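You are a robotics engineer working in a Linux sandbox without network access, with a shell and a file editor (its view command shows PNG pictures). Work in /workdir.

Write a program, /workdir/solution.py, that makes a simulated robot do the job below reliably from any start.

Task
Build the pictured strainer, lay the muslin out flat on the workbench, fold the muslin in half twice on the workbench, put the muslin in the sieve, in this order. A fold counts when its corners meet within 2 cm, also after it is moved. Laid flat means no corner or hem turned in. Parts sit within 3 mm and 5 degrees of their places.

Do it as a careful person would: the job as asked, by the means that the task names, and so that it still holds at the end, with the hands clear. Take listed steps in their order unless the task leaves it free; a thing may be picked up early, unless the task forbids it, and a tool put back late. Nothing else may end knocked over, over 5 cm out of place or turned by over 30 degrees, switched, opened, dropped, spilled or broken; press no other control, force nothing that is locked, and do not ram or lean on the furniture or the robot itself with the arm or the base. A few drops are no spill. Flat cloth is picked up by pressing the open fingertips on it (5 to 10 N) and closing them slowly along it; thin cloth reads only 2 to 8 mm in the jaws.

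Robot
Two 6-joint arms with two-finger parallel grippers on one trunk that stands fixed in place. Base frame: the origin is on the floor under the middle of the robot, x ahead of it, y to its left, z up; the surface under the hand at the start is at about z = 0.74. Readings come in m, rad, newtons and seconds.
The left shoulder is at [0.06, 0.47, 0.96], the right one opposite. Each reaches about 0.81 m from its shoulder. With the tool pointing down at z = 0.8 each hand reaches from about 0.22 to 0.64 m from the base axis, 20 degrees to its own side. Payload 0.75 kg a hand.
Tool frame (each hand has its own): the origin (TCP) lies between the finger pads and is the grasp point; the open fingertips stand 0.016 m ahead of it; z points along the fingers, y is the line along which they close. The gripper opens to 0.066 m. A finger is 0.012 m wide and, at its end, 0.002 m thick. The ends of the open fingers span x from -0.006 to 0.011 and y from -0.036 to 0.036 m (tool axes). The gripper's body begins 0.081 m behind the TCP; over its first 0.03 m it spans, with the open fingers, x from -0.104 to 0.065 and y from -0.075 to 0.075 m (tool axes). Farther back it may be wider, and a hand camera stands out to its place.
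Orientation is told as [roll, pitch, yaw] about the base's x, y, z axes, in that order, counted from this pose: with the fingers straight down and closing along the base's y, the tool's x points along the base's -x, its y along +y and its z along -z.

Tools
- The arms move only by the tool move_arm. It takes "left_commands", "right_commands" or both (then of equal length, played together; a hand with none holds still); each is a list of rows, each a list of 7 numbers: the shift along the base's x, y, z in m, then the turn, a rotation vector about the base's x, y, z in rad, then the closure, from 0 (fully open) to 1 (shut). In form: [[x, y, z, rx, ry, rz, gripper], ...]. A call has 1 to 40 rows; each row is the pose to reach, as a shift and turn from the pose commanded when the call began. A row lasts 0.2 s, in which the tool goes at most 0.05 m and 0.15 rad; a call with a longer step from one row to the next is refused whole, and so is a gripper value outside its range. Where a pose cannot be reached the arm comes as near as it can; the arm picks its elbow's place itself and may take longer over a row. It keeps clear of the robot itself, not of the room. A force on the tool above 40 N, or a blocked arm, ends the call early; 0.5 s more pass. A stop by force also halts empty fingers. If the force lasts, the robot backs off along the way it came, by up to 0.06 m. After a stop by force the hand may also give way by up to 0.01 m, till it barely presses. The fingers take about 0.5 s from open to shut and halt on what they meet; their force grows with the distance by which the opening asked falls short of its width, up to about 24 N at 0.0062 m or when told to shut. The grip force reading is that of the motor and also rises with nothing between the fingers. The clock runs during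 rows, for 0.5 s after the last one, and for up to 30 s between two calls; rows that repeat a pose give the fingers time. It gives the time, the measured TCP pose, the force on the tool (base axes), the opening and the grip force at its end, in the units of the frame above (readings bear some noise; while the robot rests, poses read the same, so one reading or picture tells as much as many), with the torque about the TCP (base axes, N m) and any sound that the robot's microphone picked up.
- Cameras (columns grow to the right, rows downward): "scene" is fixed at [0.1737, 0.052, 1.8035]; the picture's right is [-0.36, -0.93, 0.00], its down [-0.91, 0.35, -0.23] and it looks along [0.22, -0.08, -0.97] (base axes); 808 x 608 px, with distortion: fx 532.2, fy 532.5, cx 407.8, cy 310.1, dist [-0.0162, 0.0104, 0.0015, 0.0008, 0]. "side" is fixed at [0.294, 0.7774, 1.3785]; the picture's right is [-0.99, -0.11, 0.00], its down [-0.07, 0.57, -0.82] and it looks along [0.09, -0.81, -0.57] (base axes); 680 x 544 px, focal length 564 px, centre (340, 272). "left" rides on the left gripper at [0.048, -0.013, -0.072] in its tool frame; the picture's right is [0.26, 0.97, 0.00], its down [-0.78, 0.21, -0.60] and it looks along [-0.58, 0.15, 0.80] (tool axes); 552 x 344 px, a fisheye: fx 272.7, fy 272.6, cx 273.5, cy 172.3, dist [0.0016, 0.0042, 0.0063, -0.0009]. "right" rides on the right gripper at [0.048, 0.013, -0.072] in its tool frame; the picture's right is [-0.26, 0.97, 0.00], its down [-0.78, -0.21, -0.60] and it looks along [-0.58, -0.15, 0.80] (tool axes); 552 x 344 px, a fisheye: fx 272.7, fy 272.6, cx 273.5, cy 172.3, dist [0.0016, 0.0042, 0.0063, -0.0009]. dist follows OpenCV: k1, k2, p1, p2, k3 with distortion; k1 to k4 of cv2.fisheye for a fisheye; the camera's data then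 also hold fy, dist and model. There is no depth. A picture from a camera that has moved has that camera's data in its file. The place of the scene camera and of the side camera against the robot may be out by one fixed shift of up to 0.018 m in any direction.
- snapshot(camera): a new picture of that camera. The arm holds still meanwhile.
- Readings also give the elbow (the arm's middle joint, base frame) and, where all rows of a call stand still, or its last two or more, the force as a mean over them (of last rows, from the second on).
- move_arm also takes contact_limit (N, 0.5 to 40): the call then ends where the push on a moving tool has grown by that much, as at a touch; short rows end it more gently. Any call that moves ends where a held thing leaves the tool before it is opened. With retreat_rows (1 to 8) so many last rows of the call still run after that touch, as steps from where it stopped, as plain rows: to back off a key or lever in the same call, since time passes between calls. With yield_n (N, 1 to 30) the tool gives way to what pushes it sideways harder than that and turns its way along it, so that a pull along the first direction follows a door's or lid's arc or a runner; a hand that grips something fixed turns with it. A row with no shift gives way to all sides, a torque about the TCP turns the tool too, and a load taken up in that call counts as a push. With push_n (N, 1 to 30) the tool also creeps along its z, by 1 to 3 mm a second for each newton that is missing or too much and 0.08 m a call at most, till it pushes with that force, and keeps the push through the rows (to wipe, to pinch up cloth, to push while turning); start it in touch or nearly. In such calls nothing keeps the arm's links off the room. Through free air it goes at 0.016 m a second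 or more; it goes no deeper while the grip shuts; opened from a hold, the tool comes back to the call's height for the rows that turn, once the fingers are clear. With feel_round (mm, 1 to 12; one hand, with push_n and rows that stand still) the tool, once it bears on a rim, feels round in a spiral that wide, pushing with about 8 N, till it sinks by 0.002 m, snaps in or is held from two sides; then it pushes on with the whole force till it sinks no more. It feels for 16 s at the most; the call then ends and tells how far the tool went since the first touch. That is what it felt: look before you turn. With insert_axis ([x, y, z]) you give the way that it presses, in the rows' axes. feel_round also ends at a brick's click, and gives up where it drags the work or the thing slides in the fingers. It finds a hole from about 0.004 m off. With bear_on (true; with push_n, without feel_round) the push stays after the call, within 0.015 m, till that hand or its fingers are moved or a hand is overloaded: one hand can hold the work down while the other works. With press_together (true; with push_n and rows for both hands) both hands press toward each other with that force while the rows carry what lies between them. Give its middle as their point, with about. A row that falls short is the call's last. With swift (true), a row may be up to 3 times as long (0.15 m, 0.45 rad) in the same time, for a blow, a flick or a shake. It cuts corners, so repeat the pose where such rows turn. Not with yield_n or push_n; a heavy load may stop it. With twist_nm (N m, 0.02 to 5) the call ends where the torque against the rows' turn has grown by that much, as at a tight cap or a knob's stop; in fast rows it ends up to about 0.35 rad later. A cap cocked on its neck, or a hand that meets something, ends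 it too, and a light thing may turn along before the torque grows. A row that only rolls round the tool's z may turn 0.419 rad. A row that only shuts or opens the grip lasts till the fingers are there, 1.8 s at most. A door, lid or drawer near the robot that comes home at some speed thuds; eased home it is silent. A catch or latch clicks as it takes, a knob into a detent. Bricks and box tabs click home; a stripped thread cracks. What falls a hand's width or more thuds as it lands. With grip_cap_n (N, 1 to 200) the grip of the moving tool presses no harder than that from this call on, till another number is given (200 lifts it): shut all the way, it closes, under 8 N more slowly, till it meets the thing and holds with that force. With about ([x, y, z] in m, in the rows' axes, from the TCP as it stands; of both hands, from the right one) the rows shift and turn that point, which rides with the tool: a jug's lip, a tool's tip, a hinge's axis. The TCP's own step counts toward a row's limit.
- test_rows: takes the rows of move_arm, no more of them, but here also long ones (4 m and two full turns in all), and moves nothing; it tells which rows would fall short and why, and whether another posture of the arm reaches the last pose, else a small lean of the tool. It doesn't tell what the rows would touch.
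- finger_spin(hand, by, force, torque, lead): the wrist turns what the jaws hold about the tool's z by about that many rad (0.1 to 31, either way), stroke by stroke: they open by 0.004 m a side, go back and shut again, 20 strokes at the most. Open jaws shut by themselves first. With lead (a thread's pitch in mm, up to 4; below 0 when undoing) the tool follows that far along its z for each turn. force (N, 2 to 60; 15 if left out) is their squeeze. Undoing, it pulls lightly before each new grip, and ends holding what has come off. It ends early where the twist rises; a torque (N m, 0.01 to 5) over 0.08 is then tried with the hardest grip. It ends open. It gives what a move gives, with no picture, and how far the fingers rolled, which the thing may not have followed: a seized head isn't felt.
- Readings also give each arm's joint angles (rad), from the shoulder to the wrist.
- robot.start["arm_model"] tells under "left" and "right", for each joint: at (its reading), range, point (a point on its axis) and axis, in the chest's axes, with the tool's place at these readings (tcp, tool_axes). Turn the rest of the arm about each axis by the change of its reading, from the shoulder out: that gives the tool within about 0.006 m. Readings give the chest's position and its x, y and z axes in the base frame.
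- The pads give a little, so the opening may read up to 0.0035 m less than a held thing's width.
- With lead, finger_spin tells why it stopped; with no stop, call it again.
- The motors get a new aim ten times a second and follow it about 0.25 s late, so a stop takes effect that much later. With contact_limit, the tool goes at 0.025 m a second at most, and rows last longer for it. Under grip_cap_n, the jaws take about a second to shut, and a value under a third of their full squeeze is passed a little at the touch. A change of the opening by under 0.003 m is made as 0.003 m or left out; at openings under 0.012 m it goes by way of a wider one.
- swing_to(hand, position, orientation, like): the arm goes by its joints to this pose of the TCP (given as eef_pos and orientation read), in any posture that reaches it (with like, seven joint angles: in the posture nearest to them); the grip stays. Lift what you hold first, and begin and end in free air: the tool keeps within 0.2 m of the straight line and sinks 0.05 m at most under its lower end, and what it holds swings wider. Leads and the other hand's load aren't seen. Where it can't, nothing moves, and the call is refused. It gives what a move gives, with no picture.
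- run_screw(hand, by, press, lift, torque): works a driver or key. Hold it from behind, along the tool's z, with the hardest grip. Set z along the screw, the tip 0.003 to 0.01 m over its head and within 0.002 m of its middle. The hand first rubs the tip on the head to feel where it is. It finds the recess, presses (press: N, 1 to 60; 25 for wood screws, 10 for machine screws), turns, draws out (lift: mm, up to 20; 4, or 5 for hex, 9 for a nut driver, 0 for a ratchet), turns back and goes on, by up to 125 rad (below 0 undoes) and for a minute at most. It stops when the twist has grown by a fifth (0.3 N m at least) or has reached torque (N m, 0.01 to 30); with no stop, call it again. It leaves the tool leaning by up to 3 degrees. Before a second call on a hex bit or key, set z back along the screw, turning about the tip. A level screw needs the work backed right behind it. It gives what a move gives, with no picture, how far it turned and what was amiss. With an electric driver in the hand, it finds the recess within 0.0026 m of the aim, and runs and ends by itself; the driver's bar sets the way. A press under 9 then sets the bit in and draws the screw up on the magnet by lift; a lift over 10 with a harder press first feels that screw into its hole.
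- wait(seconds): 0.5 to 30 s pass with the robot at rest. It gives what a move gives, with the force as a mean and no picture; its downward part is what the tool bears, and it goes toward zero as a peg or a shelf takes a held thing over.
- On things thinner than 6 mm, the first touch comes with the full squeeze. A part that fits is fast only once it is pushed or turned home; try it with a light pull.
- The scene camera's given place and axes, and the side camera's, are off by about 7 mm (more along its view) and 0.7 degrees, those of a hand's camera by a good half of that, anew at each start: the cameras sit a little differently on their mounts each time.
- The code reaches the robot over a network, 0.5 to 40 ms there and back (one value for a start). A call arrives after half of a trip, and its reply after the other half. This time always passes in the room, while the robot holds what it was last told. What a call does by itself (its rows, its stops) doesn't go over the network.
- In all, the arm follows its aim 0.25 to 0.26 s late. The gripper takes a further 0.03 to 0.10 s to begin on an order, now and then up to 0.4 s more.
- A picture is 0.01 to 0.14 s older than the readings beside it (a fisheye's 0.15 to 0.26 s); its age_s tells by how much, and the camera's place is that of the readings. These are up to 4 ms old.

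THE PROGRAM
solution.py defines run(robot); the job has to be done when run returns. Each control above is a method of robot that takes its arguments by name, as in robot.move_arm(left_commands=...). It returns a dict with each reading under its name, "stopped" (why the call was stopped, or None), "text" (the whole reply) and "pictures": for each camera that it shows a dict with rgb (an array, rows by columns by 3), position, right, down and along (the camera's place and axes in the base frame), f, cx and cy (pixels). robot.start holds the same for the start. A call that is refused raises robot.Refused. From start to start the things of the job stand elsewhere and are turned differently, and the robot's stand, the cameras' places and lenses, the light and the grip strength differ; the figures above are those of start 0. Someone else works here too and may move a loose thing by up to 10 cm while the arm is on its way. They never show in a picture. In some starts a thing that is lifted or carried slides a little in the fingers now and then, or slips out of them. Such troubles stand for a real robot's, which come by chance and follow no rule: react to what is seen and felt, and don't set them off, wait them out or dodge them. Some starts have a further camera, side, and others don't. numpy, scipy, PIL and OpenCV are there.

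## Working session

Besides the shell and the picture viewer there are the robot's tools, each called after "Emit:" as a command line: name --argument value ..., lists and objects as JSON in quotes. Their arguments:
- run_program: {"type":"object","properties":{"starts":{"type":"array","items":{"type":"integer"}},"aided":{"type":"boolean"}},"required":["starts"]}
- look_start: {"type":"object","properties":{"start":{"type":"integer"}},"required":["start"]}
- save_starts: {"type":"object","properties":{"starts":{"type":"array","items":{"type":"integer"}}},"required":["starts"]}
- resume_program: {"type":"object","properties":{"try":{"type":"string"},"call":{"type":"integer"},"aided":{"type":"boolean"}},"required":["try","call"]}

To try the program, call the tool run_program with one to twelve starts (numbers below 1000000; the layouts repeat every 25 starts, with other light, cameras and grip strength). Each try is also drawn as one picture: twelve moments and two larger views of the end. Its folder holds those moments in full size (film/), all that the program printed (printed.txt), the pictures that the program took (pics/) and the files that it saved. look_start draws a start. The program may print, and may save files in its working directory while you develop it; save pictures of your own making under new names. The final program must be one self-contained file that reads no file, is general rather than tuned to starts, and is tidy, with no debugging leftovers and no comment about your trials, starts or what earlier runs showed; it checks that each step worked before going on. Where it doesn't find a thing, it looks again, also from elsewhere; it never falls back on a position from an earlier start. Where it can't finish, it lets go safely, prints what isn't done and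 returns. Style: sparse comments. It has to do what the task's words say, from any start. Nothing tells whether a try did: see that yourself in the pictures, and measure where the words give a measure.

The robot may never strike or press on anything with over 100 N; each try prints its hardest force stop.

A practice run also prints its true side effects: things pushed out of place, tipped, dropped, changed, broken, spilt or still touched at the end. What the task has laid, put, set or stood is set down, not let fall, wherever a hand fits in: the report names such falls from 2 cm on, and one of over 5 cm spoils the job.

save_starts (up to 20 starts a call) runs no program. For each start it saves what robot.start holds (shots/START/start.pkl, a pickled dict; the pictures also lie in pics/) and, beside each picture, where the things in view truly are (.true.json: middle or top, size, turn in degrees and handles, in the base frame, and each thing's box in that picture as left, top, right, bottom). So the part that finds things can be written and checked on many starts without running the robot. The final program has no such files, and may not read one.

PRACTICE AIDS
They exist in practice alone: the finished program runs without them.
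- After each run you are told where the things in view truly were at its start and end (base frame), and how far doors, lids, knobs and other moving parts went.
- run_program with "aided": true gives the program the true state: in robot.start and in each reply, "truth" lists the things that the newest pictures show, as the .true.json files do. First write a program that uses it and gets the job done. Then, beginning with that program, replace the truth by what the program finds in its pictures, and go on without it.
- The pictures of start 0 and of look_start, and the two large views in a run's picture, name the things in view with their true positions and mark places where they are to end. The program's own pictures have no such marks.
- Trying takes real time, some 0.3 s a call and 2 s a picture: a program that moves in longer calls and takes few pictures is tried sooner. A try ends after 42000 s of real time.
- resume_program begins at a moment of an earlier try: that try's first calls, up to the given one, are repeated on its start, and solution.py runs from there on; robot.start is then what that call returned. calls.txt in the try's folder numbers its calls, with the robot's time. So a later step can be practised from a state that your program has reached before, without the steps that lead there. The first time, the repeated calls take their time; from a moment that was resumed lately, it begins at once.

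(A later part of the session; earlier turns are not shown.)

```bash
cd /workdir && cat src/fold.py
```

```text
class Slip(Exception):
    pass


class Pinch:
    """Where the fingertips press, counted from the hem inward; how much lower the outer one stands; the force; the inner one's share of the closing."""

    def __init__(self, outer, inner, lower, force=7.0, share=0.0):
        self.inner, self.gap, self.rock, self.force, self.share = inner, inner - outer, -lower / (inner - outer), force, share


AT_HEM = [Pinch(-0.006, 0.024, 0.0006), Pinch(-0.007, 0.028, 0.0013), Pinch(-0.009, 0.038, 0.002)]
TOP_LAYER = [Pinch(0.01, depth, 0.0, 7.0, 0.5) for depth in (0.038, 0.044, 0.054)]
BOTH_LAYERS = [Pinch(-0.004, depth, 0.0025, 9.0, 1.0) for depth in (0.021, 0.026)]
WIPE = Pinch(-0.002, 0.046, -0.0038, 4.0)


class Grip:
    """How a hand pinched the cloth: where, its lean, and its closing line's skew to the normal of the held edge."""

    def __init__(self, arm, T, p, e, normal):
        (yaw, tilt), bearing = yaw_and_tilt(T), arm.bearing(p)
        self.p, self.e, self.normal = p, e, normal
        self.skew = wrap(heading(e) - heading(normal))
        self.yaw, self.lean = bearing + wrap(yaw - bearing) - self.skew, tilt @ toward(yaw)

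    def face(self, normal):
        self.yaw, self.normal = self.yaw + wrap(heading(normal) - heading(self.normal)), normal

    def attitude(self, way=None):
        """Yaw and tilt that leave the cloth untwisted while it hangs, or while it runs from the fingers along a way."""
        if way is None:
            return self.yaw, self.lean * toward(self.yaw) + np.clip(self.skew, -1.2, 1.2) * turned(self.normal, np.pi / 2)
        skew = self.skew * np.sign(way @ self.normal)
        self.e = turned(way, np.clip(skew, -0.5, 0.5))
        return self.yaw + skew, self.lean * toward(self.yaw + skew)


class Scoop:
    """A hand that slants along the bench's edge, so that its lower finger can dip beside it and pass under jutting cloth."""
    GAP, DIP, BITE = 0.06, 0.017, 0.016
    FINGER = np.array([[x * (0.0065 + 0.42 * back), y * (0.002 + 0.28 * back), -back] for x in (-1, 1) for y in (0, 1) for back in np.arange(0, 0.06, 0.002)])

    def __init__(self, arm, ahead, yaw, slant, roll):
        self.arm, self.R = arm, spin(2, heading(ahead) + arm.side * yaw) @ spin(1, roll) @ rot([-arm.side * slant, 0, 0]) @ DOWN
        finger = self.FINGER * [1, arm.side, 1] @ self.R.T
        self.out = (finger[finger[:, 2] < self.DIP, :2] @ ahead).max() + 0.002
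        self.cost = 120 * max(self.out - 0.017, 0) + roll + 0.5 * abs(yaw - 0.3) - slant
        self.e, self.p = -arm.side * unit(self.R[:2, 1]), None
        self.angles = np.round([yaw, slant, roll], 2)

    def pose(self, xy, height, opening=GAP):
        """The hand's pose with its lower fingertip at a place."""
        return frame(self.R, at(xy, BENCH + height) - self.R @ [0, self.arm.side * opening / 2, TIP])

    def attitude(self, way=None):
        return yaw_and_tilt(self.R)


class Bench:
    """The free part of the bench: finds the muslin on it, and pinches, leads, drags and smooths it."""
    NEAR, FAR, EDGE, END = -0.232, 0.17, -0.12, -0.55
    BRINK, THICK = -0.239, 0.028

    def __init__(self, job):
        self.job, self.rig = job, job.rig
        self.left, self.right = job.rig.arms
        self.bench = job.board @ inv(BOARD_FROM_STAND)
        self.ahead, self.leftward = self.bench[:2, 0], self.bench[:2, 1]
        self.plan = Plan(self.bench[:2, 3] + [-0.34, -0.66], self.bench[:2, 3] + [0.28, -0.02], 0.001)
        u, w = self.local(self.plan.grid()).transpose(2, 0, 1)
        self.zone = (u > self.NEAR) & (u < self.FAR) & (w < self.EDGE) & (w > self.END)
        self.hands = Hands(self.rig, self.obstacles())
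        self.home, self.grips = self.choose_home(), {}

    def world(self, uw):
        return apply(self.bench, at(uw, 0.0))[..., :2]

    def local(self, xy):
        return apply(inv(self.bench), at(xy, 0.0))[..., :2]

    def strainer(self):
        tall = SEAT - BOARD + SIEVE_TALL
        points = [square(SIEVE, z, STEP, n=16).points for z in (tall, tall - 0.024, tall - 0.048, 0.02)]
        points += [[[a * 0.1, b * 0.1, z] for a, b in CORNERS for z in np.arange(0.03, 0.11, 0.015)]]
        return apply(self.job.stand, np.vstack(points))

    def obstacles(self):
        around = [np.linspace([self.NEAR, self.END, 0.045], [self.FAR, self.END, 0.045], 30), np.linspace([-0.18, -0.06, 0.012], [-0.18, 0.18, 0.012], 16)]
        around += [np.linspace([self.FAR + 0.02 + 0.3 * z, self.END, z], [self.FAR + 0.02 + 0.3 * z, 0.1, z], 40) for z in (0.05, 0.12, 0.19, 0.26)]
        return np.vstack([self.strainer(), apply(self.bench, np.vstack(around))])

    def choose_home(self):
        """Where the muslin's near left corner is to lie, so that both hands get to their places and the scene camera sees all of it."""
        u, w = np.meshgrid(np.arange(self.NEAR + 0.016, -0.16, 0.004), np.arange(self.END + SIDE + 0.04, self.EDGE - 0.02, 0.004))
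        A = self.world(np.stack([u, w], -1).reshape(-1, 2))
        needs = (self.left, 0, 0.68), (self.left, SIDE * self.ahead, 0.775), (self.right, SIDE * self.ahead, 0.69)
        spare = np.min([reach - norm(A + d - arm.shoulder[:2]) for arm, d, reach in needs], 0)
        eye, top = self.rig.scene_pose[:3, 3], self.strainer()
        shadow = self.local(eye + (top - eye) * (BENCH - eye[2]) / (top - eye)[:, 2:])[:, 1].min()
        return A[np.argmax(np.minimum(spare, 0) - 0.1 * norm(A - self.world([-0.19, -0.18])) - np.maximum(0.25 - A[:, 0], 0)
                           - 0.3 * np.clip(w.ravel() + 0.015 - shadow, 0, 0.03))]

    def follow_strainer(self):
        sieve, seen = find_sieve(self.rig.look(None, 'strainer'), SEAT)
        print('strainer', round(seen, 2), mm(self.local(sieve[:2, 3])), round(np.degrees(flat(sieve)[2] - flat(self.bench)[2])))
        if seen > 0.4:
            self.job.stand = level(flat(sieve), BOARD)
            self.hands.obstacles = self.obstacles()

    def make_room(self):
        """Pushes the strainer a little back on its board, by the socket of its near right leg, if the left hand has to lean past it."""
        arm, stand = self.right, self.job.stand
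        way = unit(stand[:3, 0] + stand[:3, 1])
        length = min((0.048 - self.local(stand[:2, 3])[0]) / (way[:2] @ self.ahead), 0.1)
        if length > 0.015 and norm(self.home + 0.15 * self.ahead - self.left.shoulder[:2]) > 0.685:
            socket = apply(stand, [-SOCKET, -SOCKET, 0.02]) - 0.0135 * way
            path = [arm.hold(socket + d * way + z * UP, lean=lean) for d, z, lean in ((-0.06, 0.22, 0.3), (-0.04, 0.12, 0.97), (-0.02, 0.03, 0.97), (-0.012, 0, 0.97))]
            self.rig.go(arm, *path, grip=1 - 0.02 / GAPE)
            self.rig.go(arm, arm.hold(socket + length * way, lean=0.97), step=0.006, gain=0)
            self.rig.go(arm, *path[::-1], self.job.rest(arm))
            self.follow_strainer()
            self.home = self.choose_home()

    def silhouette(self, view, height):
        clear = creamy(view) * (1 - cover(view, self.strainer()))
        mask = largest((self.plan.draw(view, BENCH + height, clear) > 0.5) & self.zone)
        bare = self.plan.draw(view, BENCH + height, green(view))
        return Patch(self.plan, mask, np.maximum(bare, ~self.zone)) if mask is not None and mask.sum() > 2000 else None

    def see(self, tag='', height=0.003):
        """The muslin from the scene camera, or from the right hand's if something hides a part of it."""
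        patch = self.silhouette(self.rig.look(None, tag), height)
        if patch is None or np.sum(~patch.free) > 30:
            middle = self.home + SIDE / 2 * (self.ahead - self.leftward)
            self.rig.go(self.right, peer(self.right, at(middle - 0.1 * toward(self.right.bearing(middle)), BENCH + 0.47), at(middle, BENCH)), step=0.048, grip=0.0)
            patch = self.silhouette(self.rig.look(self.right, 'overview'), height) or patch
        if patch is None:
            raise Failure('the muslin is not on the free part of the bench')
        return patch

    def close_up(self, arm, xy, tag='above'):
        view, plan = self.rig.look(arm, tag), Plan(xy - 0.06, xy + 0.06, 0.0005)
        cloth, bare = (plan.draw(view, BENCH + 0.002, layer * (1 - fingers(view))) for layer in (creamy(view), green(view)))
        mask = largest(cloth > 0.5)
        return Patch(plan, mask, bare) if mask is not None and mask.sum() > 400 else None

    def wish(self, arm, xy, height, yaw=None, lean=0.25, **options):
        """Fingertips over a place, leaning a little away from the other hand."""
        yaw = arm.bearing(xy) if yaw is None else yaw
        return Wish(at(xy, BENCH + height), yaw, lean * np.cos(yaw - self.facing(arm, xy)) * toward(yaw), **options)

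    def facing(self, arm, xy):
        return heading(toward(arm.bearing(xy)) - 0.5 * arm.side * self.leftward)

    def visit(self, poses, height=0.07, **options):
        """Takes empty hands to poses, over the top of whatever is in the way."""
        routes = {}
        for arm, T in poses.items():
            a, b = arm.tip, tip_of(T)
            path = self.local(a + np.linspace(0, 1, 20)[:, None] * (b - a))
            z = BENCH + (0.22 if np.any((path[:, 1] > -0.15) & (path[:, 0] > -0.2)) else height) * (norm((b - a)[:2]) > 0.06)
            routes[arm] = [at(a, max(a[2], z)), at(b, max(b[2], z))], T
        return self.hands.travel(routes, 0.048, **options)

    def withdraw(self, *arms):
        spots = {self.left: self.world([-0.25, 0.11]), self.right: self.world([-0.15, -0.58])}
        poses = self.hands.stances({arm: self.wish(arm, spots[arm], 0.25) for arm in arms or self.rig.arms})
        self.visit(poses, 0.1, grip=0.2)
        for arm, T in poses.items():
            if not arm.synced:
                self.rig.swing(arm, T)

    def aim(self, T, corner, depth):
        """T shifted to where the inner finger is to press near a corner, and the closing line into the cloth."""
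        e = T[:2, 1] * np.sign(T[:2, 1] @ corner.inward + 1e-9)
        return shifted(T, at(corner.p + depth * unit(corner.inward + e) - tip_of(T)[:2], 0.0)), at(e, 0.0)

    def grasps(self, corners, how):
        def work(T, corner):
            T, e = self.aim(T, corner, depth)
            return [shifted(rocked(T, e, how.rock), -d * e) for d in (how.gap / 2, how.share * how.gap)]

        wishes, depth = {}, how.inner
        for arm, c in corners.items():
            turn = np.clip(c.slant, -0.7, 0.7)
            p, facing = c.p + 0.7 * depth * turned(c.inward, turn / 2), self.facing(arm, c.p)
            yaw = facing + wrap(heading(c.inward) + turn - np.pi / 2 - facing, np.pi)
            wishes[arm] = self.wish(arm, p, 0, yaw, 0.0, level=True, turns=(-1.05 - turn, 1.05 - turn), flip=True, work=lambda T, c=c: work(T, c))
        return {arm: self.aim(T, corners[arm], depth) for arm, T in self.hands.stances(wishes, True).items()}

    def can_pinch(self, corners, how=AT_HEM[0]):
        try:
            return bool(self.grasps(corners, how))
        except Failure:
            return False

    def stroke(self, grasps, how, gaps, lift):
        """Presses the fingertips down while they shut or open through these gaps, one of them staying where it is."""
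        gaps = np.r_[[gaps[0]] * 2, gaps, [gaps[-1]] * 3]
        poses = {arm: [shifted(rocked(T, e, how.rock), (g / 2 + how.share * (how.gap - g)) * (how.rock * UP - e)) for g in gaps] for arm, (T, e) in grasps.items()}
        self.rig.move({arm: [shifted(way[0], z * UP) for z in (0.02, 0.005)] for arm, way in poses.items()}, 0.02, grip=1 - gaps[0] / GAPE)
        push = np.r_[0, 0.5, np.ones(len(gaps) - 3), 0.3][:, None] * -how.force * UP
        self.rig.play(poses, {arm: 1 - gaps / GAPE for arm in poses}, {arm: push for arm in poses}, dogged=True)
        self.rig.move({arm: [shifted(way[-1], lift * UP)] for arm, way in poses.items()}, 0.014, dogged=True, gain=0)

    def pinch(self, corners, how, box):
        """Finds each corner again from close by and pinches it; gives the corners as found."""
        grasps, found = self.grasps(corners, how), {}
        self.visit({arm: shifted(T, 0.03 * UP - 0.02 * at(T[:2, 2], 0.0) - 0.7 * how.inner * e) for arm, (T, e) in grasps.items()}, grip=0.2)
        for arm, corner in corners.items():
            near = self.close_up(arm, corner.p + 0.02 * corner.inward)
            found[arm] = near.confirm(corner) if near else corner
            T, e = grasps[arm] = self.aim(grasps[arm][0], found[arm], how.inner)
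            offset = near.align(box, 0.012)[0] - box[0] if near and box is not None else 0
            self.grips[arm] = Grip(arm, T, tip_of(T)[:2] - offset, e[:2], turned(corner.inward, corner.slant))
        self.stroke(grasps, how, np.linspace(how.gap, 0, 7), 0.016)
        dev_pinch(self, grasps, how)
        return found

    def holds(self, arm):
        return arm.grip == 1 and arm.width > DEV['thin']

    def take(self, corners, ways, box=None):
        for how in ways:
            if self.can_pinch(corners, how):
                corners = {arm: c for arm, c in self.pinch(corners, how, box).items() if not self.holds(arm)}
                if not corners:
                    return
                self.release(*corners)
        raise Slip

    def release(self, *arms):
        """Opens the hands away from the cloth, so that its tips fall outward."""
        plans = {}
        for arm in arms:
            outward, slant = at(unit(arm.pose[:2, 1]), 0.0) * -np.sign(arm.pose[:2, 1] @ self.grips[arm].e), abs(arm.pose[2, 1])
            track = np.array([(4, 0), (8, 0), (8, 0), (12, 10), (15, 40)]) + slant * np.array([(0, 5), (0, 10), (15, 12), (20, 0), (20, 0)])
            plans[arm] = [shifted(arm.pose, d * outward + z * UP) for d, z in track / 1000]
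        self.rig.play(plans, {arm: [1 - 0.024 / GAPE] * 5 for arm in arms}, gain=0, dogged=True)

    def smooth(self, corners):
        """Pins the cloth near each corner with one finger and wipes the corner outward with the other."""
        grasps = self.grasps(corners, WIPE)
        self.visit({arm: shifted(T, 0.04 * UP) for arm, (T, e) in grasps.items()}, grip=0.6)
        self.stroke(grasps, WIPE, np.linspace(0.012, WIPE.gap, 9), 0.04)

    def slide(self, places, gap=0.055, turn=0.0):
        """Presses the right hand's fingertips on the cloth and slides it over the bench through some places, turning evenly on the way."""
        arm, start = self.right, places[0]
        steps = np.vstack([start] + [np.linspace(a, b, int(norm(b - a) / 0.013) + 2) for a, b in zip(places, places[1:])] + [places[-1]] * 2)
        moves = np.diff(steps, axis=0, prepend=[start])
        turns = turn * np.cumsum(norm(moves)) / (norm(moves).sum() + 1e-6)

        def way(T):
            return [level([*p, a]) @ level([*-start, 0]) @ T for p, a in zip(steps, turns)]

        T = self.hands.stances({arm: self.wish(arm, start, 0.001, heading(self.ahead) + 0.3 - turn, 0.0, level=True, turns=(-0.6, 1.2), work=lambda T: way(T)[::-2])})[arm]
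        self.visit({arm: shifted(T, 0.04 * UP)}, grip=1 - gap / GAPE)
< truncated lines 262-301 >
....right) for arm in scoops}
        juts = {arm: scoop.out + 0.009 for arm, scoop in scoops.items()}
        for _ in range(4):
            near = self.world([[self.BRINK - juts[self.left], w], [self.BRINK - juts.get(self.right, juts[self.left]), w - norm(box[1] - box[0])]])
            turn, start = wrap(heading(near[1] - near[0]) - heading(box[1] - box[0])), box[:2].mean(0) + 0.068 * unit(box[3] - box[0])
            end, box = near[0] + turned(start - box[0], turn), near[0] + turned(box - box[0], turn)
            self.slide([start, end], turn=turn)
            dev_jut(self, box)
            hems = self.local(box)[:, 1]
            self.visit({arm: scoop.pose(self.world([self.BRINK - 0.012, hems[sides[arm]] + arm.side * 0.025]), 0.025) for arm, scoop in scoops.items()}, grip=1 - Scoop.GAP / GAPE)
            seen = {arm: self.see_brink(arm, hems[sides[arm]]) for arm in scoops}
            if not all(seen.values()):
                break
            if all(-0.006 < seen[arm][1] - juts[arm] < 0.008 for arm in scoops):
                return box, seen
            tips = np.array([self.world(spot - [jut, 0]) for spot, jut in seen.values()])
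            turn = heading(tips[1] - tips[0]) - heading(box[1] - box[0]) if len(tips) > 1 else 0
            box = tips.mean(0) + turned(box - box[:len(tips)].mean(0), turn)
            self.withdraw(self.left)
        raise Slip

    def scoop(self, box, scoops, seen):
        """Takes jutting corners by their faces, with one finger passing under all layers."""
        track = [(0.026, 0.005), (0.026, -0.01), (0.026, -Scoop.DIP), (0.026, -Scoop.DIP), (0.016, -Scoop.DIP), (0.007, -Scoop.DIP), (0.003, -0.012), (0, -0.005)]
        track = [(*row, Scoop.GAP) for row in track] + [(0, 0, g) for g in np.r_[np.linspace(Scoop.GAP, 0, 8), 0, 0]]
        plans = {}
        for arm, scoop in scoops.items():
            spot, jut = seen[arm]
            out = np.clip(jut - 0.009, scoop.out, scoop.out + 0.003)
            plans[arm] = [scoop.pose(self.world(spot + [-out, arm.side * (d - scoop.BITE)]), h, g) for d, h, g in track]
            scoop.p = box[int(arm is self.right)] + (jut - out) * self.ahead - arm.side * scoop.BITE * self.leftward
            self.grips[arm] = scoop
        self.rig.play({arm: way[:4] for arm, way in plans.items()}, gain=0, dogged=True)
        dev_low(self, seen)
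        self.rig.play({arm: way[4:] for arm, way in plans.items()}, {arm: [1 - row[2] / GAPE for row in track[4:]] for arm in scoops}, gain=0, dogged=True)
        dev_scooped(self, scoops, box)
        if not all(map(self.holds, scoops)):
            raise Slip

    def lead(self, tracks, way=None, step=0.035, **options):
        """Leads hands that hold cloth through places over the bench; at the end the cloth hangs, or runs along a way."""
        ends = self.hands.stances({arm: Wish(track[-1] + BENCH * UP, *self.grips[arm].attitude(way)) for arm, track in tracks.items()})
        self.hands.travel({arm: ([p + BENCH * UP for p in track[:-1]], ends[arm]) for arm, track in tracks.items()}, step, **options)
        if not all(map(self.holds, tracks)):
            raise Slip

    def draw(self, starts, along, track, way=None, step=0.03):
        """Leads hands from their starts through steps along a direction and up."""
        self.lead({arm: [p + at(d * along, h) for d, h in track] for arm, p in starts.items()}, way, step)

    def hoist(self, places):
        """Lifts the held cloth to hang from some places, and lets it come to rest."""
        self.lead({arm: [at(arm.tip, max(arm.tip[2] - BENCH, 0.03)), at(0.6 * arm.tip + 0.4 * p, 0.7 * p[2]), p] for arm, p in places.items()}, rest=4)
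        dev_hang(self)

    def put_down(self):
        """Draws whatever still hangs from a hand out over the bench toward home, and lets go."""
        arms, diagonal = [arm for arm in self.rig.arms if self.holds(arm)], unit(self.ahead - self.leftward)
        if any(arm.tip[2] > BENCH + 0.045 for arm in arms):
            arm, other = arms[-1], self.rig.other(arms[-1])
            self.rig.jaws({other: 0.04})
            self.withdraw(other)
            track = [arm.tip + 0.05 * UP] + [at(self.home + d * diagonal, BENCH + h) for d, h in ((0.24, 0.37), (0.24, 0.3), (0.04, 0.04))]
            self.hands.travel({arm: (track, self.hands.stances({arm: self.wish(arm, self.home + 0.022 * diagonal, 0.015)})[arm])}, 0.035)
            arms = [arm]
        if arms:
            self.release(*arms)
        self.withdraw()


class Folder(Bench):
    def pair(self, first, second, hand):
        """Corners for the left and the right hand; hand is 1 if the cloth lies to the left of the edge between them."""
        return {self.left: first.slanted(hand * np.pi / 4), self.right: second.slanted(-hand * np.pi / 4)}

    def take_edge(self, corners, box=None, ways=AT_HEM):
        self.take(corners, ways, box)
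        for grip in self.grips.values():
            grip.face(np.sign(corners[self.left].slant) * self.ahead)

    def lay(self, span):
        """Hangs the cloth from both hands and draws it out over the bench toward the robot."""
        first, length = self.home + 0.02 * self.ahead - 0.012 * self.leftward, SIDE - 0.018
        ends = {self.left: at(first, 0.0), self.right: at(first - span * self.leftward, 0.0)}
        far = max([length] + [d for d in length + np.arange(0, 0.07, 0.005) if norm(first + d * self.ahead - self.left.shoulder[:2]) < 0.8
                              and self.local(first)[0] + d < self.FAR - 0.03])
        self.hoist({arm: p + at(far * self.ahead, length + 0.025) for arm, p in ends.items()})
        self.draw(ends, self.ahead, [(far - 0.01, length), (0.025, 0.024), (0, 0.012)], self.ahead)

    def drape(self, places):
        """Draws the lower half of the cloth up over the bench's edge; from these places it would hang down to home."""
        out = self.NEAR - 0.024 - self.local(self.home)[0]
        self.hoist({arm: p + at(out * self.ahead, 0.025) for arm, p in places.items()})
        track = [(out, -0.06), (0.05, -0.075), (0.11, -0.09), (SIDE / 2 + 0.012, -0.095), (SIDE / 2 + 0.004, 0.01 - SIDE / 2)]
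        self.draw(places, self.ahead, track, None, 0.025)

    def drape_places(self, box, k):
        along, normal = unit(box[k] - box[0]), unit(box[-k] - box[0])
        return {arm: at(self.home - (grip.p - box[0]) @ along * self.leftward, (box[-k] - grip.p) @ normal) for arm, grip in self.grips.items()}

    def spread(self, turn):
        """Lays a heap out by two corners. Whichever corner hung lowest lies furthest away afterwards, and is next to the one at home."""
        hand, ways = ((1, AT_HEM), (-1, TOP_LAYER), (1, TOP_LAYER), (-1, TOP_LAYER), (0, TOP_LAYER))[turn % 5]
        print('  spread', turn)
        for attempt in range(3):
            corners = self.see('heap', 0.01).corners()
            first = max(corners, key=lambda c: c.p @ (0.5 * self.leftward - 0.85 * self.ahead) + 0.012 * c.turn)
            seconds = sorted(corners, key=lambda c: c.p @ (self.leftward if hand > 0 else -self.ahead) - 0.004 * c.turn)
            if not hand:
                self.take({self.right: seconds[0]}, ways)
                return self.rig.go(self.right, shifted(self.right.pose, 0.06 * UP))
            for second in seconds[:3 if attempt and norm(first.p - self.home) < 0.035 else 1]:
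                if self.can_pinch(self.pair(first, second, hand), ways[0]):
                    self.take_edge(self.pair(first, second, hand), None, ways)
                    return self.lay(SIDE - 0.008 - 0.75 * ways[0].inner)
            self.slide([first.p + 0.022 * first.inward, self.home + 0.012 * (self.ahead - self.leftward)], 0.013)

    def iron(self, box):
        """Lets the near half of the cloth hang over the bench's edge and draws it up again, to home; that undoes its tucks and pleats."""
        start, shift = box.mean(0) + 0.03 * self.ahead, self.home - box[0]
        shift += (max(self.NEAR + 0.012 - self.local(box + shift)[:, 0].min(), 0) + 0.008) * self.ahead
        brink = self.world([self.NEAR + 0.04, self.local(start + shift)[1]])
        self.slide([start, brink, brink, start + shift])

    def edge_from_home(self, patch, box, hand):
        """The corners at the ends of the near or of the left side, if the hands can pinch them."""
        tips = patch.tips(box)
        corners = self.pair(tips[0], tips[hand], hand)
        return corners if self.local(np.array([tips[0].p, tips[hand].p]))[:, 0].min() > self.NEAR + 0.004 and self.can_pinch(corners) else None

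    def flatten(self, spreads=0):
        """Works on the muslin until it lies flat; gives its near corners and its box."""
        irons = smooths = relays = 0
        for attempt in range(DEV['tries']):
            patch = self.see('state')
            box = patch.square(self.leftward - self.ahead)
            flaws, wide = patch.flaws(box), patch.area > 0.6 * SIDE ** 2
            dev_state(self, patch, box, flaws)
            near = wide and self.edge_from_home(patch, box, 1)
            curls = [{self.right if k else self.left: Corner(box[k], c.inward)} for k, c in enumerate(patch.tips(box)) if flaws[k] > 0.008]
            try:
                if wide and (flaws[:2].max() > 0.008 + 0.012 * irons or not near) and irons < 2:
                    irons += 1
                    self.iron(box)
                elif wide and curls and flaws.max() < 0.03 and not smooths:
                    smooths += 1
                    for curl in filter(lambda curl: self.can_pinch(curl, WIPE), curls):
                        self.smooth(curl)
                        self.withdraw(*curl)
                        print('  smooth', *[a.name[0] for a in curl])
                elif near and flaws.max() < min(0.014 + 0.002 * relays, 0.02) and patch.area > 0.9 * SIDE ** 2:
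                    return near, box
                else:
                    irons = smooths = 0
                    edge = wide and relays % 5 < 4 and ((relays + DEV['on']) % 2 and near or self.edge_from_home(patch, box, -1) or near)
                    relays, spreads = relays + wide, spreads + (not edge)
                    if edge:
                        print('  relay', 'A' if edge is near else 'B')
                        self.take_edge(edge)
                        self.lay(min(norm(self.left.tip - self.right.tip) + 0.03, SIDE - 0.026))
                    else:
                        self.spread(spreads - 1)
                    self.put_down()
            except Slip:
                print('  SLIP')
                self.put_down()
        raise Failure('the muslin does not lie flat')

    def land(self, box, spots, along, height, track=((0.04, 0.036), (0.012, 0.01), (0, 0))):
        """Sets the held edge down on the lower layer; spots are its places on that layer's box, which the hands' cameras follow."""
        shifts = {arm: np.zeros(2) for arm in spots}
        for d, h in track:
            self.draw({arm: at(p + shifts[arm], height) for arm, p in spots.items()}, along, [(d, h)], along, 0.01 + 0.4 * d)
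            for arm, p in spots.items():
                near = self.close_up(arm, p + shifts[arm], 'land')
                if near:
                    shifts[arm] = near.align(box + shifts[arm], 0.015)[0] - box[0]
            print('  land', *[mm(s @ self.bench[:2, :2]) for s in shifts.values()])

    def fold(self, box, k):
        """Lays the lower half of the held cloth down and the upper half back on it; the hands hold corners 0 and k of its box."""
        places, width, length = self.drape_places(box, k), norm(box[k] - box[0]), norm(box[-k] - box[0])
        for _ in range(3):
            self.drape(places)
            hem = self.home + np.array([[0, 0], [width, 0], [width, 0.1], [0, 0.1]]) @ [-self.leftward, self.ahead]
            patch = self.silhouette(self.rig.look(None, 'half'), 0.003)
            side(self.rig, 'half')
            hem = patch.align(hem, 0.04, 0.04, (3, 0, 1)) if patch else hem
            flaws = patch.flaws(hem + [[0], [0], [0.1], [0.1]] * unit(hem[3] - hem[0]), 0.07)[:2] if patch else np.zeros(2)
            dev_half(self, hem, flaws)
            if flaws.max() < 0.014:
                break
        axes = unit(hem[[1, 3]] - hem[0])
        spots = {arm: hem[0] + [(self.home - p[:2]) @ self.leftward, length - p[2] - DEV['beyond']] @ axes for arm, p in places.items()}
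        self.land(hem, spots, axes[1], 0.009 if k == 1 else 0.016)
        dev_held(self)
        self.release(self.left, self.right)
        self.withdraw()

    def first_fold(self, box):
        w = self.local(self.home)[1]
        scoops = {self.left: self.plan_scoop(self.left, w), self.right: self.plan_scoop(self.right, w - SIDE)}
        box, seen = self.jut(box, scoops, w)
        self.scoop(box, scoops, seen)
        self.fold(box, 1)

    def turn_strip(self, box):
        """Swings the strip's left end round its right end, till it lies square to the bench's edge."""
        along, middle = unit(box[1] - box[0]), box.mean(0)
        pivot, turn = middle + 0.06 * along, wrap(heading(-self.ahead) - heading(along))
        shift = self.home + SIDE * (0.3 * self.ahead - 0.6 * self.leftward) - pivot
        self.slide([pivot + t * shift + turned(-0.15 * along, t * turn) for t in np.linspace(0, 1, 7)], turn=turn)

    def second_fold(self, box):
        w = self.local(self.home)[1]
        scoops = {self.left: self.plan_scoop(self.left, w), self.right: self.plan_scoop(self.right, w - SIDE / 2)}
        box, seen = self.jut(box, scoops, w)
        self.scoop(box, scoops, seen)
        self.fold(box, 1)

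    def take_packet(self, box):
        w = self.local(self.home)[1]
        scoops = {self.left: self.plan_scoop(self.left, w)}
        box, seen = self.jut(box, scoops, w)
        self.scoop(box, scoops, seen)
        self.grips[self.left] = Grip(self.left, self.left.pose, self.left.tip[:2], scoops[self.left].e, unit(box[2] - box[0]))

    def carry(self):
        """Lifts the packet by its loose corners and lays it in the sieve."""
        arm, length, mesh = self.left, SIDE / np.sqrt(2) - 0.024, SEAT + MESH - BENCH
        way = unit(self.ahead - self.leftward)
        way = max(unit(np.array(CORNERS) @ self.job.stand[:2, :2].T), key=lambda d: d @ way)
        self.draw({arm: at(arm.tip, 0.0)}, way, [(0.025, 0.05), (0.05, 0.12), (0.06, length), (0.03, mesh + length + 0.06)], None, 0.025)
        dev_tips(self, 'up')
        self.grips[arm].face(way)
        end = {arm: at(self.job.stand[:2, 3] - (length / 2 - 0.018) * way - 0.006 * turned(way, np.pi / 2), mesh)}
        self.draw(end, way, [(length + 0.02, length + 0.06), (length + 0.02, length + 0.02)])
        side(self.rig, 'hang')
        self.draw(end, way, [(length + 0.015, length), (length - 0.015, length - 0.012), (0.35 * length, 0.5 * length), (0, 0.012)], way, 0.02)
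        self.rig.look(arm, 'laid')
        dev_tips(self, 'down')
        self.release(arm)
```

```bash
cd /workdir && sed -n 258,305p src/fold.py; cat src/dev.py
```

```text
            return [level([*p, a]) @ level([*-start, 0]) @ T for p, a in zip(steps, turns)]

        T = self.hands.stances({arm: self.wish(arm, start, 0.001, heading(self.ahead) + 0.3 - turn, 0.0, level=True, turns=(-0.6, 1.2), work=lambda T: way(T)[::-2])})[arm]
        self.visit({arm: shifted(T, 0.04 * UP)}, grip=1 - gap / GAPE)
        self.rig.go(arm, shifted(T, 0.002 * UP), step=0.015)
        self.rig.play({arm: way(T)}, forces={arm: [-2 * UP, *at(150 * moves[1:-1], -5.0), -UP]}, dogged=True)
        print('  slide', len(places), mm(self.local(places[-1]) - self.local(start)), round(np.degrees(turn)), 'miss', mm(self.local(arm.tip[:2]) - self.local(places[-1])))
        self.rig.go(arm, shifted(way(T)[-1], 0.04 * UP), step=0.015, dogged=True, gain=0)
        self.withdraw(arm)

    def plan_scoop(self, arm, w):
        """The best way for a hand to scoop under a hem that crosses the bench's edge at w, or None if there is no room."""
        angles = np.mgrid[-0.2:0.61:0.1, 0.45:0.91:0.075, 0:0.51:0.05].reshape(3, -1).T
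        for scoop in sorted((Scoop(arm, self.ahead, *a) for a in angles), key=lambda scoop: scoop.cost):
            outer, inner = self.world([[self.BRINK - scoop.out - 0.004, w + arm.side * d] for d in (0.025, -scoop.BITE - 0.006)])
            poses = [scoop.pose(outer, 0.02), scoop.pose(outer, -scoop.DIP), scoop.pose(inner, -scoop.DIP), scoop.pose(inner, 0, 0)]
            body = np.vstack([apply(T, HAND_CORNERS[16:]) for T in poses])
            if (scoop.out < 0.027 and body[:, 0].min() > 0.145 and body[:, 2].min() > BENCH + 0.008
                    and all(arm.reaches(T, 0.01) and np.isfinite(arm.awkward(T[None, :3, :3], T[None, :3, 3])) and gap_to(T, self.hands.obstacles) > 0.002 for T in poses)
                    and self.rig.allows(arm, [shifted(poses[0], 0.2 * UP), *poses[1:]])):
                print('  stance', arm.name[0], scoop.angles, mm(scoop.out))
                return scoop
        return None

    def see_brink(self, arm, w):
        """Where a hand's camera has the bench's edge and a hem that crosses it near w, and how far the cloth juts."""
        view = self.rig.look(arm, 'brink')
        eye, (u, v) = at(self.local(view.eye), view.eye[2] - BENCH), np.mgrid[-0.065:0.025:0.0005, 0.03:-0.06:-0.0005]
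        pixels = view.project(at(self.world(np.stack([self.BRINK + u, w + arm.side * v], -1)), BENCH + 0.001))
        cloth, bare, light = (sample(np.float32(layer), pixels) for layer in (creamy(view), green(view), tints(view)[..., 2]))
        hem = np.argmax(np.cumsum(0.5 - cloth[130:160].mean(0)))
        beside = bare[:, max(hem - 30, 0):max(hem - 6, 1)] > 0.5
        if not 8 < hem < 130 or beside.mean() < 0.1:
            return None
        under = self.BRINK + u[np.argmax(np.cumsum(0.5 - beside.mean(1))), 0]
        brink = eye[0] + (under - eye[0]) * (1 + self.THICK / eye[2])
        rises = ndimage.gaussian_filter(light[:125, hem + 16:hem + 50], 1.5, order=(1, 0))
        end = self.BRINK + np.median(u[np.argmax(rises, 0), 0])
        print('  brink', arm.name[0], mm([brink - self.BRINK, v[0, hem], brink - end]), '#', view.number)
        return np.array([brink, w + arm.side * v[0, hem]]), brink - end

    def jut(self, box, scoops, w):
        """Slides the cloth till its near side juts over the bench's edge from w on; gives its box and what the hands then see."""
        sides = {arm: int(arm is self.right) for arm in scoops}
        juts = {arm: scoop.out + 0.009 for arm, scoop in scoops.items()}
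        for _ in range(4):
            near = self.world([[self.BRINK - juts[self.left], w], [self.BRINK - juts.get(self.right, juts[self.left]), w - norm(box[1] - box[0])]])
            turn, start = wrap(heading(near[1] - near[0]) - heading(box[1] - box[0])), box[:2].mean(0) + 0.068 * unit(box[3] - box[0])


import pickle, os
np.set_printoptions(linewidth=200, suppress=True, precision=4)
LOG=[]
KNOWN={}
def print(*a):
    with open('log.txt','a') as f: f.write(' '.join(str(x) for x in a)+'\n')
def note_truth(T):
    legs=[t for t in T if t['name']=='bamboo leg']
    if legs: KNOWN['legs']=legs
    KNOWN.update({t['name']:t for t in T[::-1]})
_look=Rig.look
def look(self,arm=None,tag=''):
    name=arm.name if arm else 'scene'
    r=self.robot.snapshot(camera=name);T=r.get('truth') or []
    if not KNOWN: note_truth(self.robot.start.get('truth') or [])
    note_truth(T)
    view=View(r['pictures'][name])
    if arm: view.pose=arm.pose@arm.mount
    elif self.scene_pose is not None: view.pose=self.scene_pose
    import sys
    tag=tag or sys._getframe(1).f_code.co_name
    LOG.append(1);view.number=len(LOG);view.truth=T
    state={a.name:dict(pose=a.pose,q=a.q,errors=a.errors,mount=a.mount,width=a.width) for a in self.arms}
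    pickle.dump((name,tag,dict(r['pictures'][name],pose=view.pose,state=state,calls=CALLS[0]),T),open('snap%03d.pkl'%len(LOG),'wb'))
    return view
Rig.look=look
def side(rig,tag=''):
    try: r=rig.robot.snapshot(camera='side')
    except rig.robot.Refused: return
    LOG.append(1);pickle.dump(('side',tag,r['pictures']['side'],r.get('truth') or []),open('snap%03d.pkl'%len(LOG),'wb'))
CALLS=[0]
_take=Rig.take
def take(self,reply):
    self.clock=reply['clock']
    import re,sys
    where=[]
    fr=sys._getframe(1)
    while fr: where.append(fr.f_code.co_name);fr=fr.f_back
    where='<'.join(w for w in where if w not in('send','play','move','go','travel','run','<module>'))[:28]
    if reply['stopped']: print('   STOP',round(reply['clock'],1),where,reply['stopped'][8:52])
    for m in re.findall(r'(\w+) hand out of reach[^(]*\(([^)]*)',reply['text']): 
        if reply['clock']>DEV.get('short',0)+3: print('   SHORT',round(reply['clock'],1),where,m[0],m[1][:30])
        DEV['short']=reply['clock']
    return _take(self,reply)
Rig.take=take
def save_state(job,name='state.pkl'):
    pickle.dump(dict(arms={a.name:(a.errors,a.mount,a.nominal) for a in job.rig.arms},scene=job.rig.scene_pose,stand=job.stand,board=job.board,known=KNOWN),open(name,'wb'))
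def load_state(job,name):
    d=pickle.load(open(name,'rb'))
    for a in job.rig.arms: a.errors,a.mount,a.nominal=d['arms'][a.name]
    job.rig.scene_pose,job.stand,job.board=d['scene'],d['stand'],d['board'];KNOWN.update(d['known'])
def true_stand():
    s=KNOWN['drip stand'];return level([*s['centre'][:2],np.radians(s['yaw']+90)],BOARD)
def dev_leg(b,view,corner):
    if 'legs' not in KNOWN: return ''
    S=true_stand();want=np.array([corner[0]*.0875,corner[1]*.0875,SOCKET_FLOOR+LEG/2])
    d,t=min(((apply(inv(S),t['centre'])-want,t['tilt']) for t in KNOWN['legs']),key=lambda x:norm(x[0]))
    return 'TRUE',(d*1000).round(1),t
def dev_sieve(b,view):
    t=[t for t in view.truth if t['name']=='sieve' and 'centre' in t]
    if not t: return ''
    t=t[0];S=true_stand()
    return 'TRUE',(apply(inv(S),t['centre'])*1000).round(1),t['tilt'],wrap(t['yaw']-KNOWN['drip stand']['yaw'],90),t['foot_top_z']

def start_no():
    import re
    return int(re.search(r'start(\d+)',os.getcwd())[1])
def quick(job):
    name=f'/workdir/states/{start_no()}.pkl'
    if os.path.exists(name): load_state(job,name);job.park()
    else: job.calibrate();save_state(job)
def mus():
    m=KNOWN['muslin'];return np.array(m['own_corners']),m.get('lies_open')
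def true_corners(f):
    G=f.job.stand@inv(true_stand());c=apply(G,mus()[0]);c[:,2]=mus()[0][:,2];return c
def try_build(job):
    job.calibrate();save_state(job)
    b=Builder(job)
    try: b.legs();b.sieve()
    except Failure as e:
        print('FAIL',e);job.rig.jaws({a:0.06 for a in job.rig.arms});job.park()
    save_state(job,'built.pkl')
    print('end',job.rig.clock)
def mm(x): return np.round(np.asarray(x)*1000).astype(int)

import itertools
DEV=dict(away=0,tries=22,aside=0.064,track=[(.05,.048),(.1,.042),(.14,.032)],jut=.032,bite=.02,edge=0,on=0,thin=0.0003,beyond=0.0)
def ordered(f,box):
    c=true_corners(f);ways=[np.roll(c[::d],k,0) for d in (1,-1) for k in range(4)]
    return min(ways,key=lambda x:np.sum(np.minimum(norm(x[:,:2]-box),.15)))
def dev_pinch(f,grasps,how):
    for arm in grasps: f.rig.look(arm,'pinched')
    c=true_corners(f);name=[n+str(w.index(how)) for n,w in (('H',AT_HEM),('T',TOP_LAYER),('B',BOTH_LAYERS)) if how in w][0]
    print('  pinch',name,*[f'{a.name[0]}{a.width*1000:.1f} t{np.sort(mm(norm(c-a.tip)))[0]} s{np.degrees(f.grips[a].skew):.0f}' for a,(T,e) in grasps.items()],'#',len(LOG))
def dev_hang(f):
    f.rig.look(None,'hang');c=true_corners(f);out=[]
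    for a in f.rig.arms:
        i=np.argmin(norm(c-a.tip));b=min([(i+1)%4,(i-1)%4],key=lambda m:c[m,2]);out.append(norm(c[b]-a.tip))
    print('  hang',mm(out),'f',*[round(float(np.dot(a.force[:2],f.leftward))) for a in f.rig.arms])
def dev_state(f,patch,box,flaws):
    if patch.area<.5*SIDE**2: return print('state',round(f.rig.clock),mus()[1],'#',len(LOG))
    c=ordered(f,box);d=norm(c[:,:2]-box-.004*unit(box.mean(0)-box))
    print('state',round(f.rig.clock),mus()[1],*[f'{mm(x)}/{mm(y)}z{mm(p[2]-BENCH)}' for x,y,p in zip(flaws,d,c)],'at',mm(f.local(box[0])-f.local(f.home)),'#',len(LOG))
def dev_half(f,hem,flaws):
    c=true_corners(f);low=c[np.argsort(c[:,2])[:2]];low=low[np.argsort(-low[:,1])];o=f.local(f.home)
    print('  half',mm(flaws),'seen',mm(f.local(hem[:2])-o).ravel(),'off',mm(f.local(low[:,:2])-f.local(hem[:2])).ravel(),'#',len(LOG))
    DEV['low']=[int(np.argmin(norm(c-p))) for p in low]
def dev_tips(f,tag):
    f.rig.look(None,tag);c=true_corners(f);a,b=DEV.get('low',(0,1));d=(b-a)%4;c=c[[a,(a-d)%4,(b+d)%4,b]];loc=f.local(c[:,:2])
    if tag.endswith('1'): print(tag.upper(),round(f.rig.clock),'L',mm(loc[1]-loc[0]),'R',mm(loc[2]-loc[3]),'z',mm(c[:,2]-BENCH),'#',len(LOG))
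    else: print(tag.upper(),round(f.rig.clock),mm(loc[0]-f.local(f.home if tag!='end' else f.job.stand[:2,3])),*mm(loc[1:]-loc[0]),'z',mm(c[:,2]-BENCH),'gap',mm(norm(loc[:,None]-loc).max()),mm(norm(c[:,None]-c).max()),'#',len(LOG))
def trace_build(*a):
    with open('build.txt','a') as f: f.write(' '.join(str(x) for x in a)+'\n')
DEV_ASIDE=[0,0,0,0]
def resumed(robot,run='031'):
    old=pickle.load(open(f'/workdir/shots/{start_no()%25}/start.pkl','rb'))
    robot.start['pictures']=old['pictures']
    for k in old: robot.start.setdefault(k,old[k])
    job=Job(robot);load_state(job,f'/workdir/runs/{run}_start{start_no()}/built.pkl')
    f=Folder(job);job.rig.clock=0
    f.follow_strainer();f.home=f.choose_home();f.withdraw()
    return f
def measure(f,xy):
    arm=f.right;T=f.hands.stances({arm:f.wish(arm,xy,0.0)})[arm];f.visit({arm:shifted(T,0.03*UP)},grip=0.9);f.rig.go(arm,shifted(T,0.008*UP),step=0.015);z=[]
    for n in (5,15):
        f.rig.play({arm:[T]*3},forces={arm:[-0.7*n*UP,-n*UP,-n*UP]},dogged=True);z.append(round((arm.tip[2]-BENCH)*1000,1))
    f.rig.go(arm,shifted(T,0.03*UP),step=0.015,gain=0);return [float(x) for x in z]

def dev_held(f):
    f.rig.look(None,'held');c=true_corners(f);a,b=DEV['low'];d=(b-a)%4;c=f.local(c[[a,(a-d)%4,(b+d)%4,b],:2]);t=[f.local(x.tip[:2]) for x in f.rig.arms]
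    print('  held L',mm(t[0]-c[0]),mm(c[1]-c[0]),'R',mm(t[1]-c[3]),mm(c[2]-c[3]))

def brink_local(f,p): return np.r_[f.local(p[:2])-[f.BRINK,f.local(f.home)[1]],p[2]-BENCH]
def dev_jut(f,box):
    f.rig.look(None,'jut');c=true_corners(f);print('  jut',*[mm(brink_local(f,p)) for p in c[np.argsort(-c[:,1])] if f.local(p[:2])[0]<-.2])
def dev_low(f,seen):
    out=[]
    for a in seen:
        f.rig.look(a,'low');p=apply(a.pose,[0,a.side*a.width/2,TIP]);out.append(mm([*(f.local(p[:2])-seen[a][0]),p[2]-BENCH]))
    print('  low',*out)
def dev_scooped(f,scoops,box):
    for a in scoops: f.rig.look(a,'pinched')
    c=true_corners(f);B=f.bench[:3,:3]
    for a in scoops: print('  scooped',a.name[0],round(a.width*1000,1),'e',mm((scoops[a].p-box[int(a is f.right)])@f.ahead),*[mm((p-a.tip)@B) for p in c if norm(p-a.tip)<.06],'#',len(LOG))
def dev_held(f):
    for a in f.rig.arms: f.rig.look(a,'held')
    c=true_corners(f);B=f.bench[:3,:3]
    print('  held',*[a.name[0]+' '+' '.join(str(mm((p-a.tip)@B)) for p in c[np.argsort(c[:,2])] if norm(p-a.tip)<.06) for a in f.rig.arms])
def dev_half(f,hem,flaws):
    c=true_corners(f);low=c[np.argsort(c[:,2])[:2]];low=low[np.argsort(-low[:,1])];o=f.local(f.home);wide=norm(hem[1]-hem[0])>.2
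    print('  half',mm(flaws),'seen',mm(f.local(hem[:2])-o).ravel(),'off',mm(f.local(low[:,:2])-f.local(hem[:1+wide])).ravel(),'#',len(LOG))
    if wide: DEV['low']=[int(np.argmin(norm(c-p))) for p in low]
def dev_hang(f):
    f.rig.look(None,'hang');side(f.rig,'hang');c=true_corners(f);out=[]
    for a in f.rig.arms:
        i=np.argmin(norm(c-a.tip));b=min([(i+1)%4,(i-1)%4],key=lambda m:c[m,2]);out.append(mm((c[b]-a.tip)@f.bench[:3,:3]))
    print('  hang',*out)
```

Emit:
run_program --starts '[]'

```text
refused: 1 to 12 whole numbers below 1000000
```

Emit:
resume_program --try "048_start4" --call 224 --aided true

```text
start 4: the program ran to its end; ended at 365 s after 47 calls; force stops 0; side effects: none; picture: runs/051_start4/film.png
truly, at the start (base frame, m): bamboo leg middle [0.324, 0.265, 0.81], turned 93.0 degrees; bamboo leg middle [0.327, 0.205, 0.81], turned 93.0 degrees; bamboo leg middle [0.33, 0.145, 0.81], turned 93.0 degrees; bamboo leg middle [0.333, 0.086, 0.81], turned 93.0 degrees; sieve middle [0.48, 0.363, 0.772], turned -87.0 degrees; muslin middle [0.525, -0.177, 0.761], its own corners [[0.617, -0.199, 0.753], [0.577, -0.119, 0.74], [0.462, -0.1, 0.741], [0.528, -0.247, 0.741]], 23% lying open; workbench top [0.613, -0.136, 0.74], turned 93.0 degrees; sieve top [0.48, 0.363, 0.772], turned 93.0 degrees; drip stand middle [0.491, 0.123, 0.771], turned -87.0 degrees; parts board middle [0.451, 0.241, 0.75], turned -87.0 degrees; leaflet middle [0.779, 0.214, 0.873], turned -76.0 degrees
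truly, at the end (base frame, m): bamboo leg middle [0.585, 0.039, 0.816], turned 150.0 degrees; bamboo leg middle [0.576, 0.214, 0.816], turned 112.0 degrees; bamboo leg middle [0.409, 0.03, 0.816], turned 86.0 degrees; bamboo leg middle [0.4, 0.205, 0.816], turned 118.0 degrees; sieve middle [0.493, 0.122, 0.883], turned -87.0 degrees; muslin middle [0.383, -0.204, 0.74], its own corners [[0.514, -0.347, 0.741], [0.517, -0.079, 0.741], [0.254, -0.068, 0.729], [0.258, -0.332, 0.717]], 93% lying open; workbench top [0.613, -0.136, 0.74], turned 93.0 degrees; sieve top [0.493, 0.122, 0.883], turned 93.0 degrees; basket middle [0.412, -0.516, 0.765], turned -87.0 degrees; parts board middle [0.452, 0.242, 0.75], turned -87.0 degrees; steel platter middle [0.587, -0.508, 0.752], turned -87.0 degrees; drip stand middle [0.493, 0.122, 0.771], turned -87.0 degrees
truly, parts that move: yellow key slides from 0 (shut) to 2 (open) mm: -0 at the start, -0 to -0 on the way, -0 at the end
```

```bash
cd /workdir && cat runs/051_start4/log.txt; cat tags.py; cat raw.py; python3 tags.py 3 1 051_start4 brink,low,pinched
```

```text
strainer 0.66 [4 0] 0
state 290 0.96 0/5z5 0/5z5 0/3z1 4/5z1 at [60 -2] # 2
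  stance l [0.3  0.68 0.  ] 13
  stance r [0.2  0.52 0.  ] 14
  slide 2 [-83  16] 18 miss [3 3]
  jut [-7  5  0] [ -14 -261  -23]
  brink l [-1  8  9] # 4
  brink r [-3 -4 21] # 5
  slide 2 [-6 -3] 3 miss [4 3]
  jut [ -5   3 -10] [ -11 -264  -25]
  brink l [0 7 9] # 7
  brink r [-3 -3 44] # 8
  slide 2 [6 4] 7 miss [2 1]
  jut [ -5   2 -10] [ -15 -261  -23]
  brink l [0 6 8] # 10
  brink r [-4 -4 41] # 11
  slide 2 [5 3] 7 miss [2 3]
  jut [ -5   3 -11] [ -13 -260  -23]
  brink l [0 8 9] # 13
  brink r [-3 -4 21] # 14
FAIL Slip() [('run', 2424), ('first_fold', 2220), ('jut', 2037)]
import sys,glob
from devlib import *
# tags.py cols scale run tag,tag [zoom]
cols=int(sys.argv[1]);sc=float(sys.argv[2]);tags=sys.argv[4].split(',');ims=[];lab=[];zoom=len(sys.argv)>5
for run in sys.argv[3].split(','):
  for k in range(1,len(glob.glob(f'/workdir/runs/{run}/snap*.pkl'))+1):
    cam,tag,_,_=pickle.load(open(f'/workdir/runs/{run}/snap{k:03d}.pkl','rb'))
    if not any(t in cam+':'+tag for t in tags): continue
    v=vw(run,k);im=v.rgb[...,::-1].copy();m=muslin(v.truth)
    if v.cam in('left','right'):
        im=im[::-1,::-1].copy()
        if zoom: im=cv2.resize(im[150:322,138:414],(552,344),interpolation=cv2.INTER_CUBIC)
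    elif m:
        u=v.project(np.array(m['centre']));w,h=(368,230) if v.cam=='side' else (184,115) if zoom else (276,172)
        x,y=int(np.clip(u[0]-w/2,0,v.w-w)),int(np.clip(u[1]-h/2,0,v.h-h));im=cv2.resize(im[y:y+h,x:x+w],(552,344),interpolation=cv2.INTER_CUBIC)
    else: im=cv2.resize(im,(552,344))
    ims.append(im);lab.append(f'{run[9:]} {k} {v.cam} {v.tag}')
sheet(ims,cols,'/workdir/v/a.png',sc,lab)
import sys
from devlib import *
# raw.py cols scale run k k k ... [run k ...]
cols=int(sys.argv[1]);sc=float(sys.argv[2]);ims=[];lab=[]
for a in sys.argv[3:]:
    if '_' in a: run=a;continue
    v=vw(run,int(a));im=v.rgb[...,::-1].copy();m=muslin(v.truth)
    if v.cam in('left','right'): im=im[::-1,::-1].copy()
    elif m:
        u=v.project(np.array(m['centre']));x,y=int(np.clip(u[0]-138,0,v.w-276)),int(np.clip(u[1]-86,0,v.h-172))
        if v.cam=='side': x,y=int(np.clip(u[0]-184,0,v.w-368)),int(np.clip(u[1]-115,0,v.h-230));im=cv2.resize(im[y:y+230,x:x+368],(552,344),interpolation=cv2.INTER_CUBIC)
        else: im=cv2.resize(im[y:y+172,x:x+276],(552,344),interpolation=cv2.INTER_CUBIC)
    else: im=cv2.resize(im,(552,344))
    ims.append(im);lab.append(f'{run[4:]} {a} {v.cam} {v.tag}')
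sheet(ims,cols,'/workdir/v/a.png',sc,lab)
```

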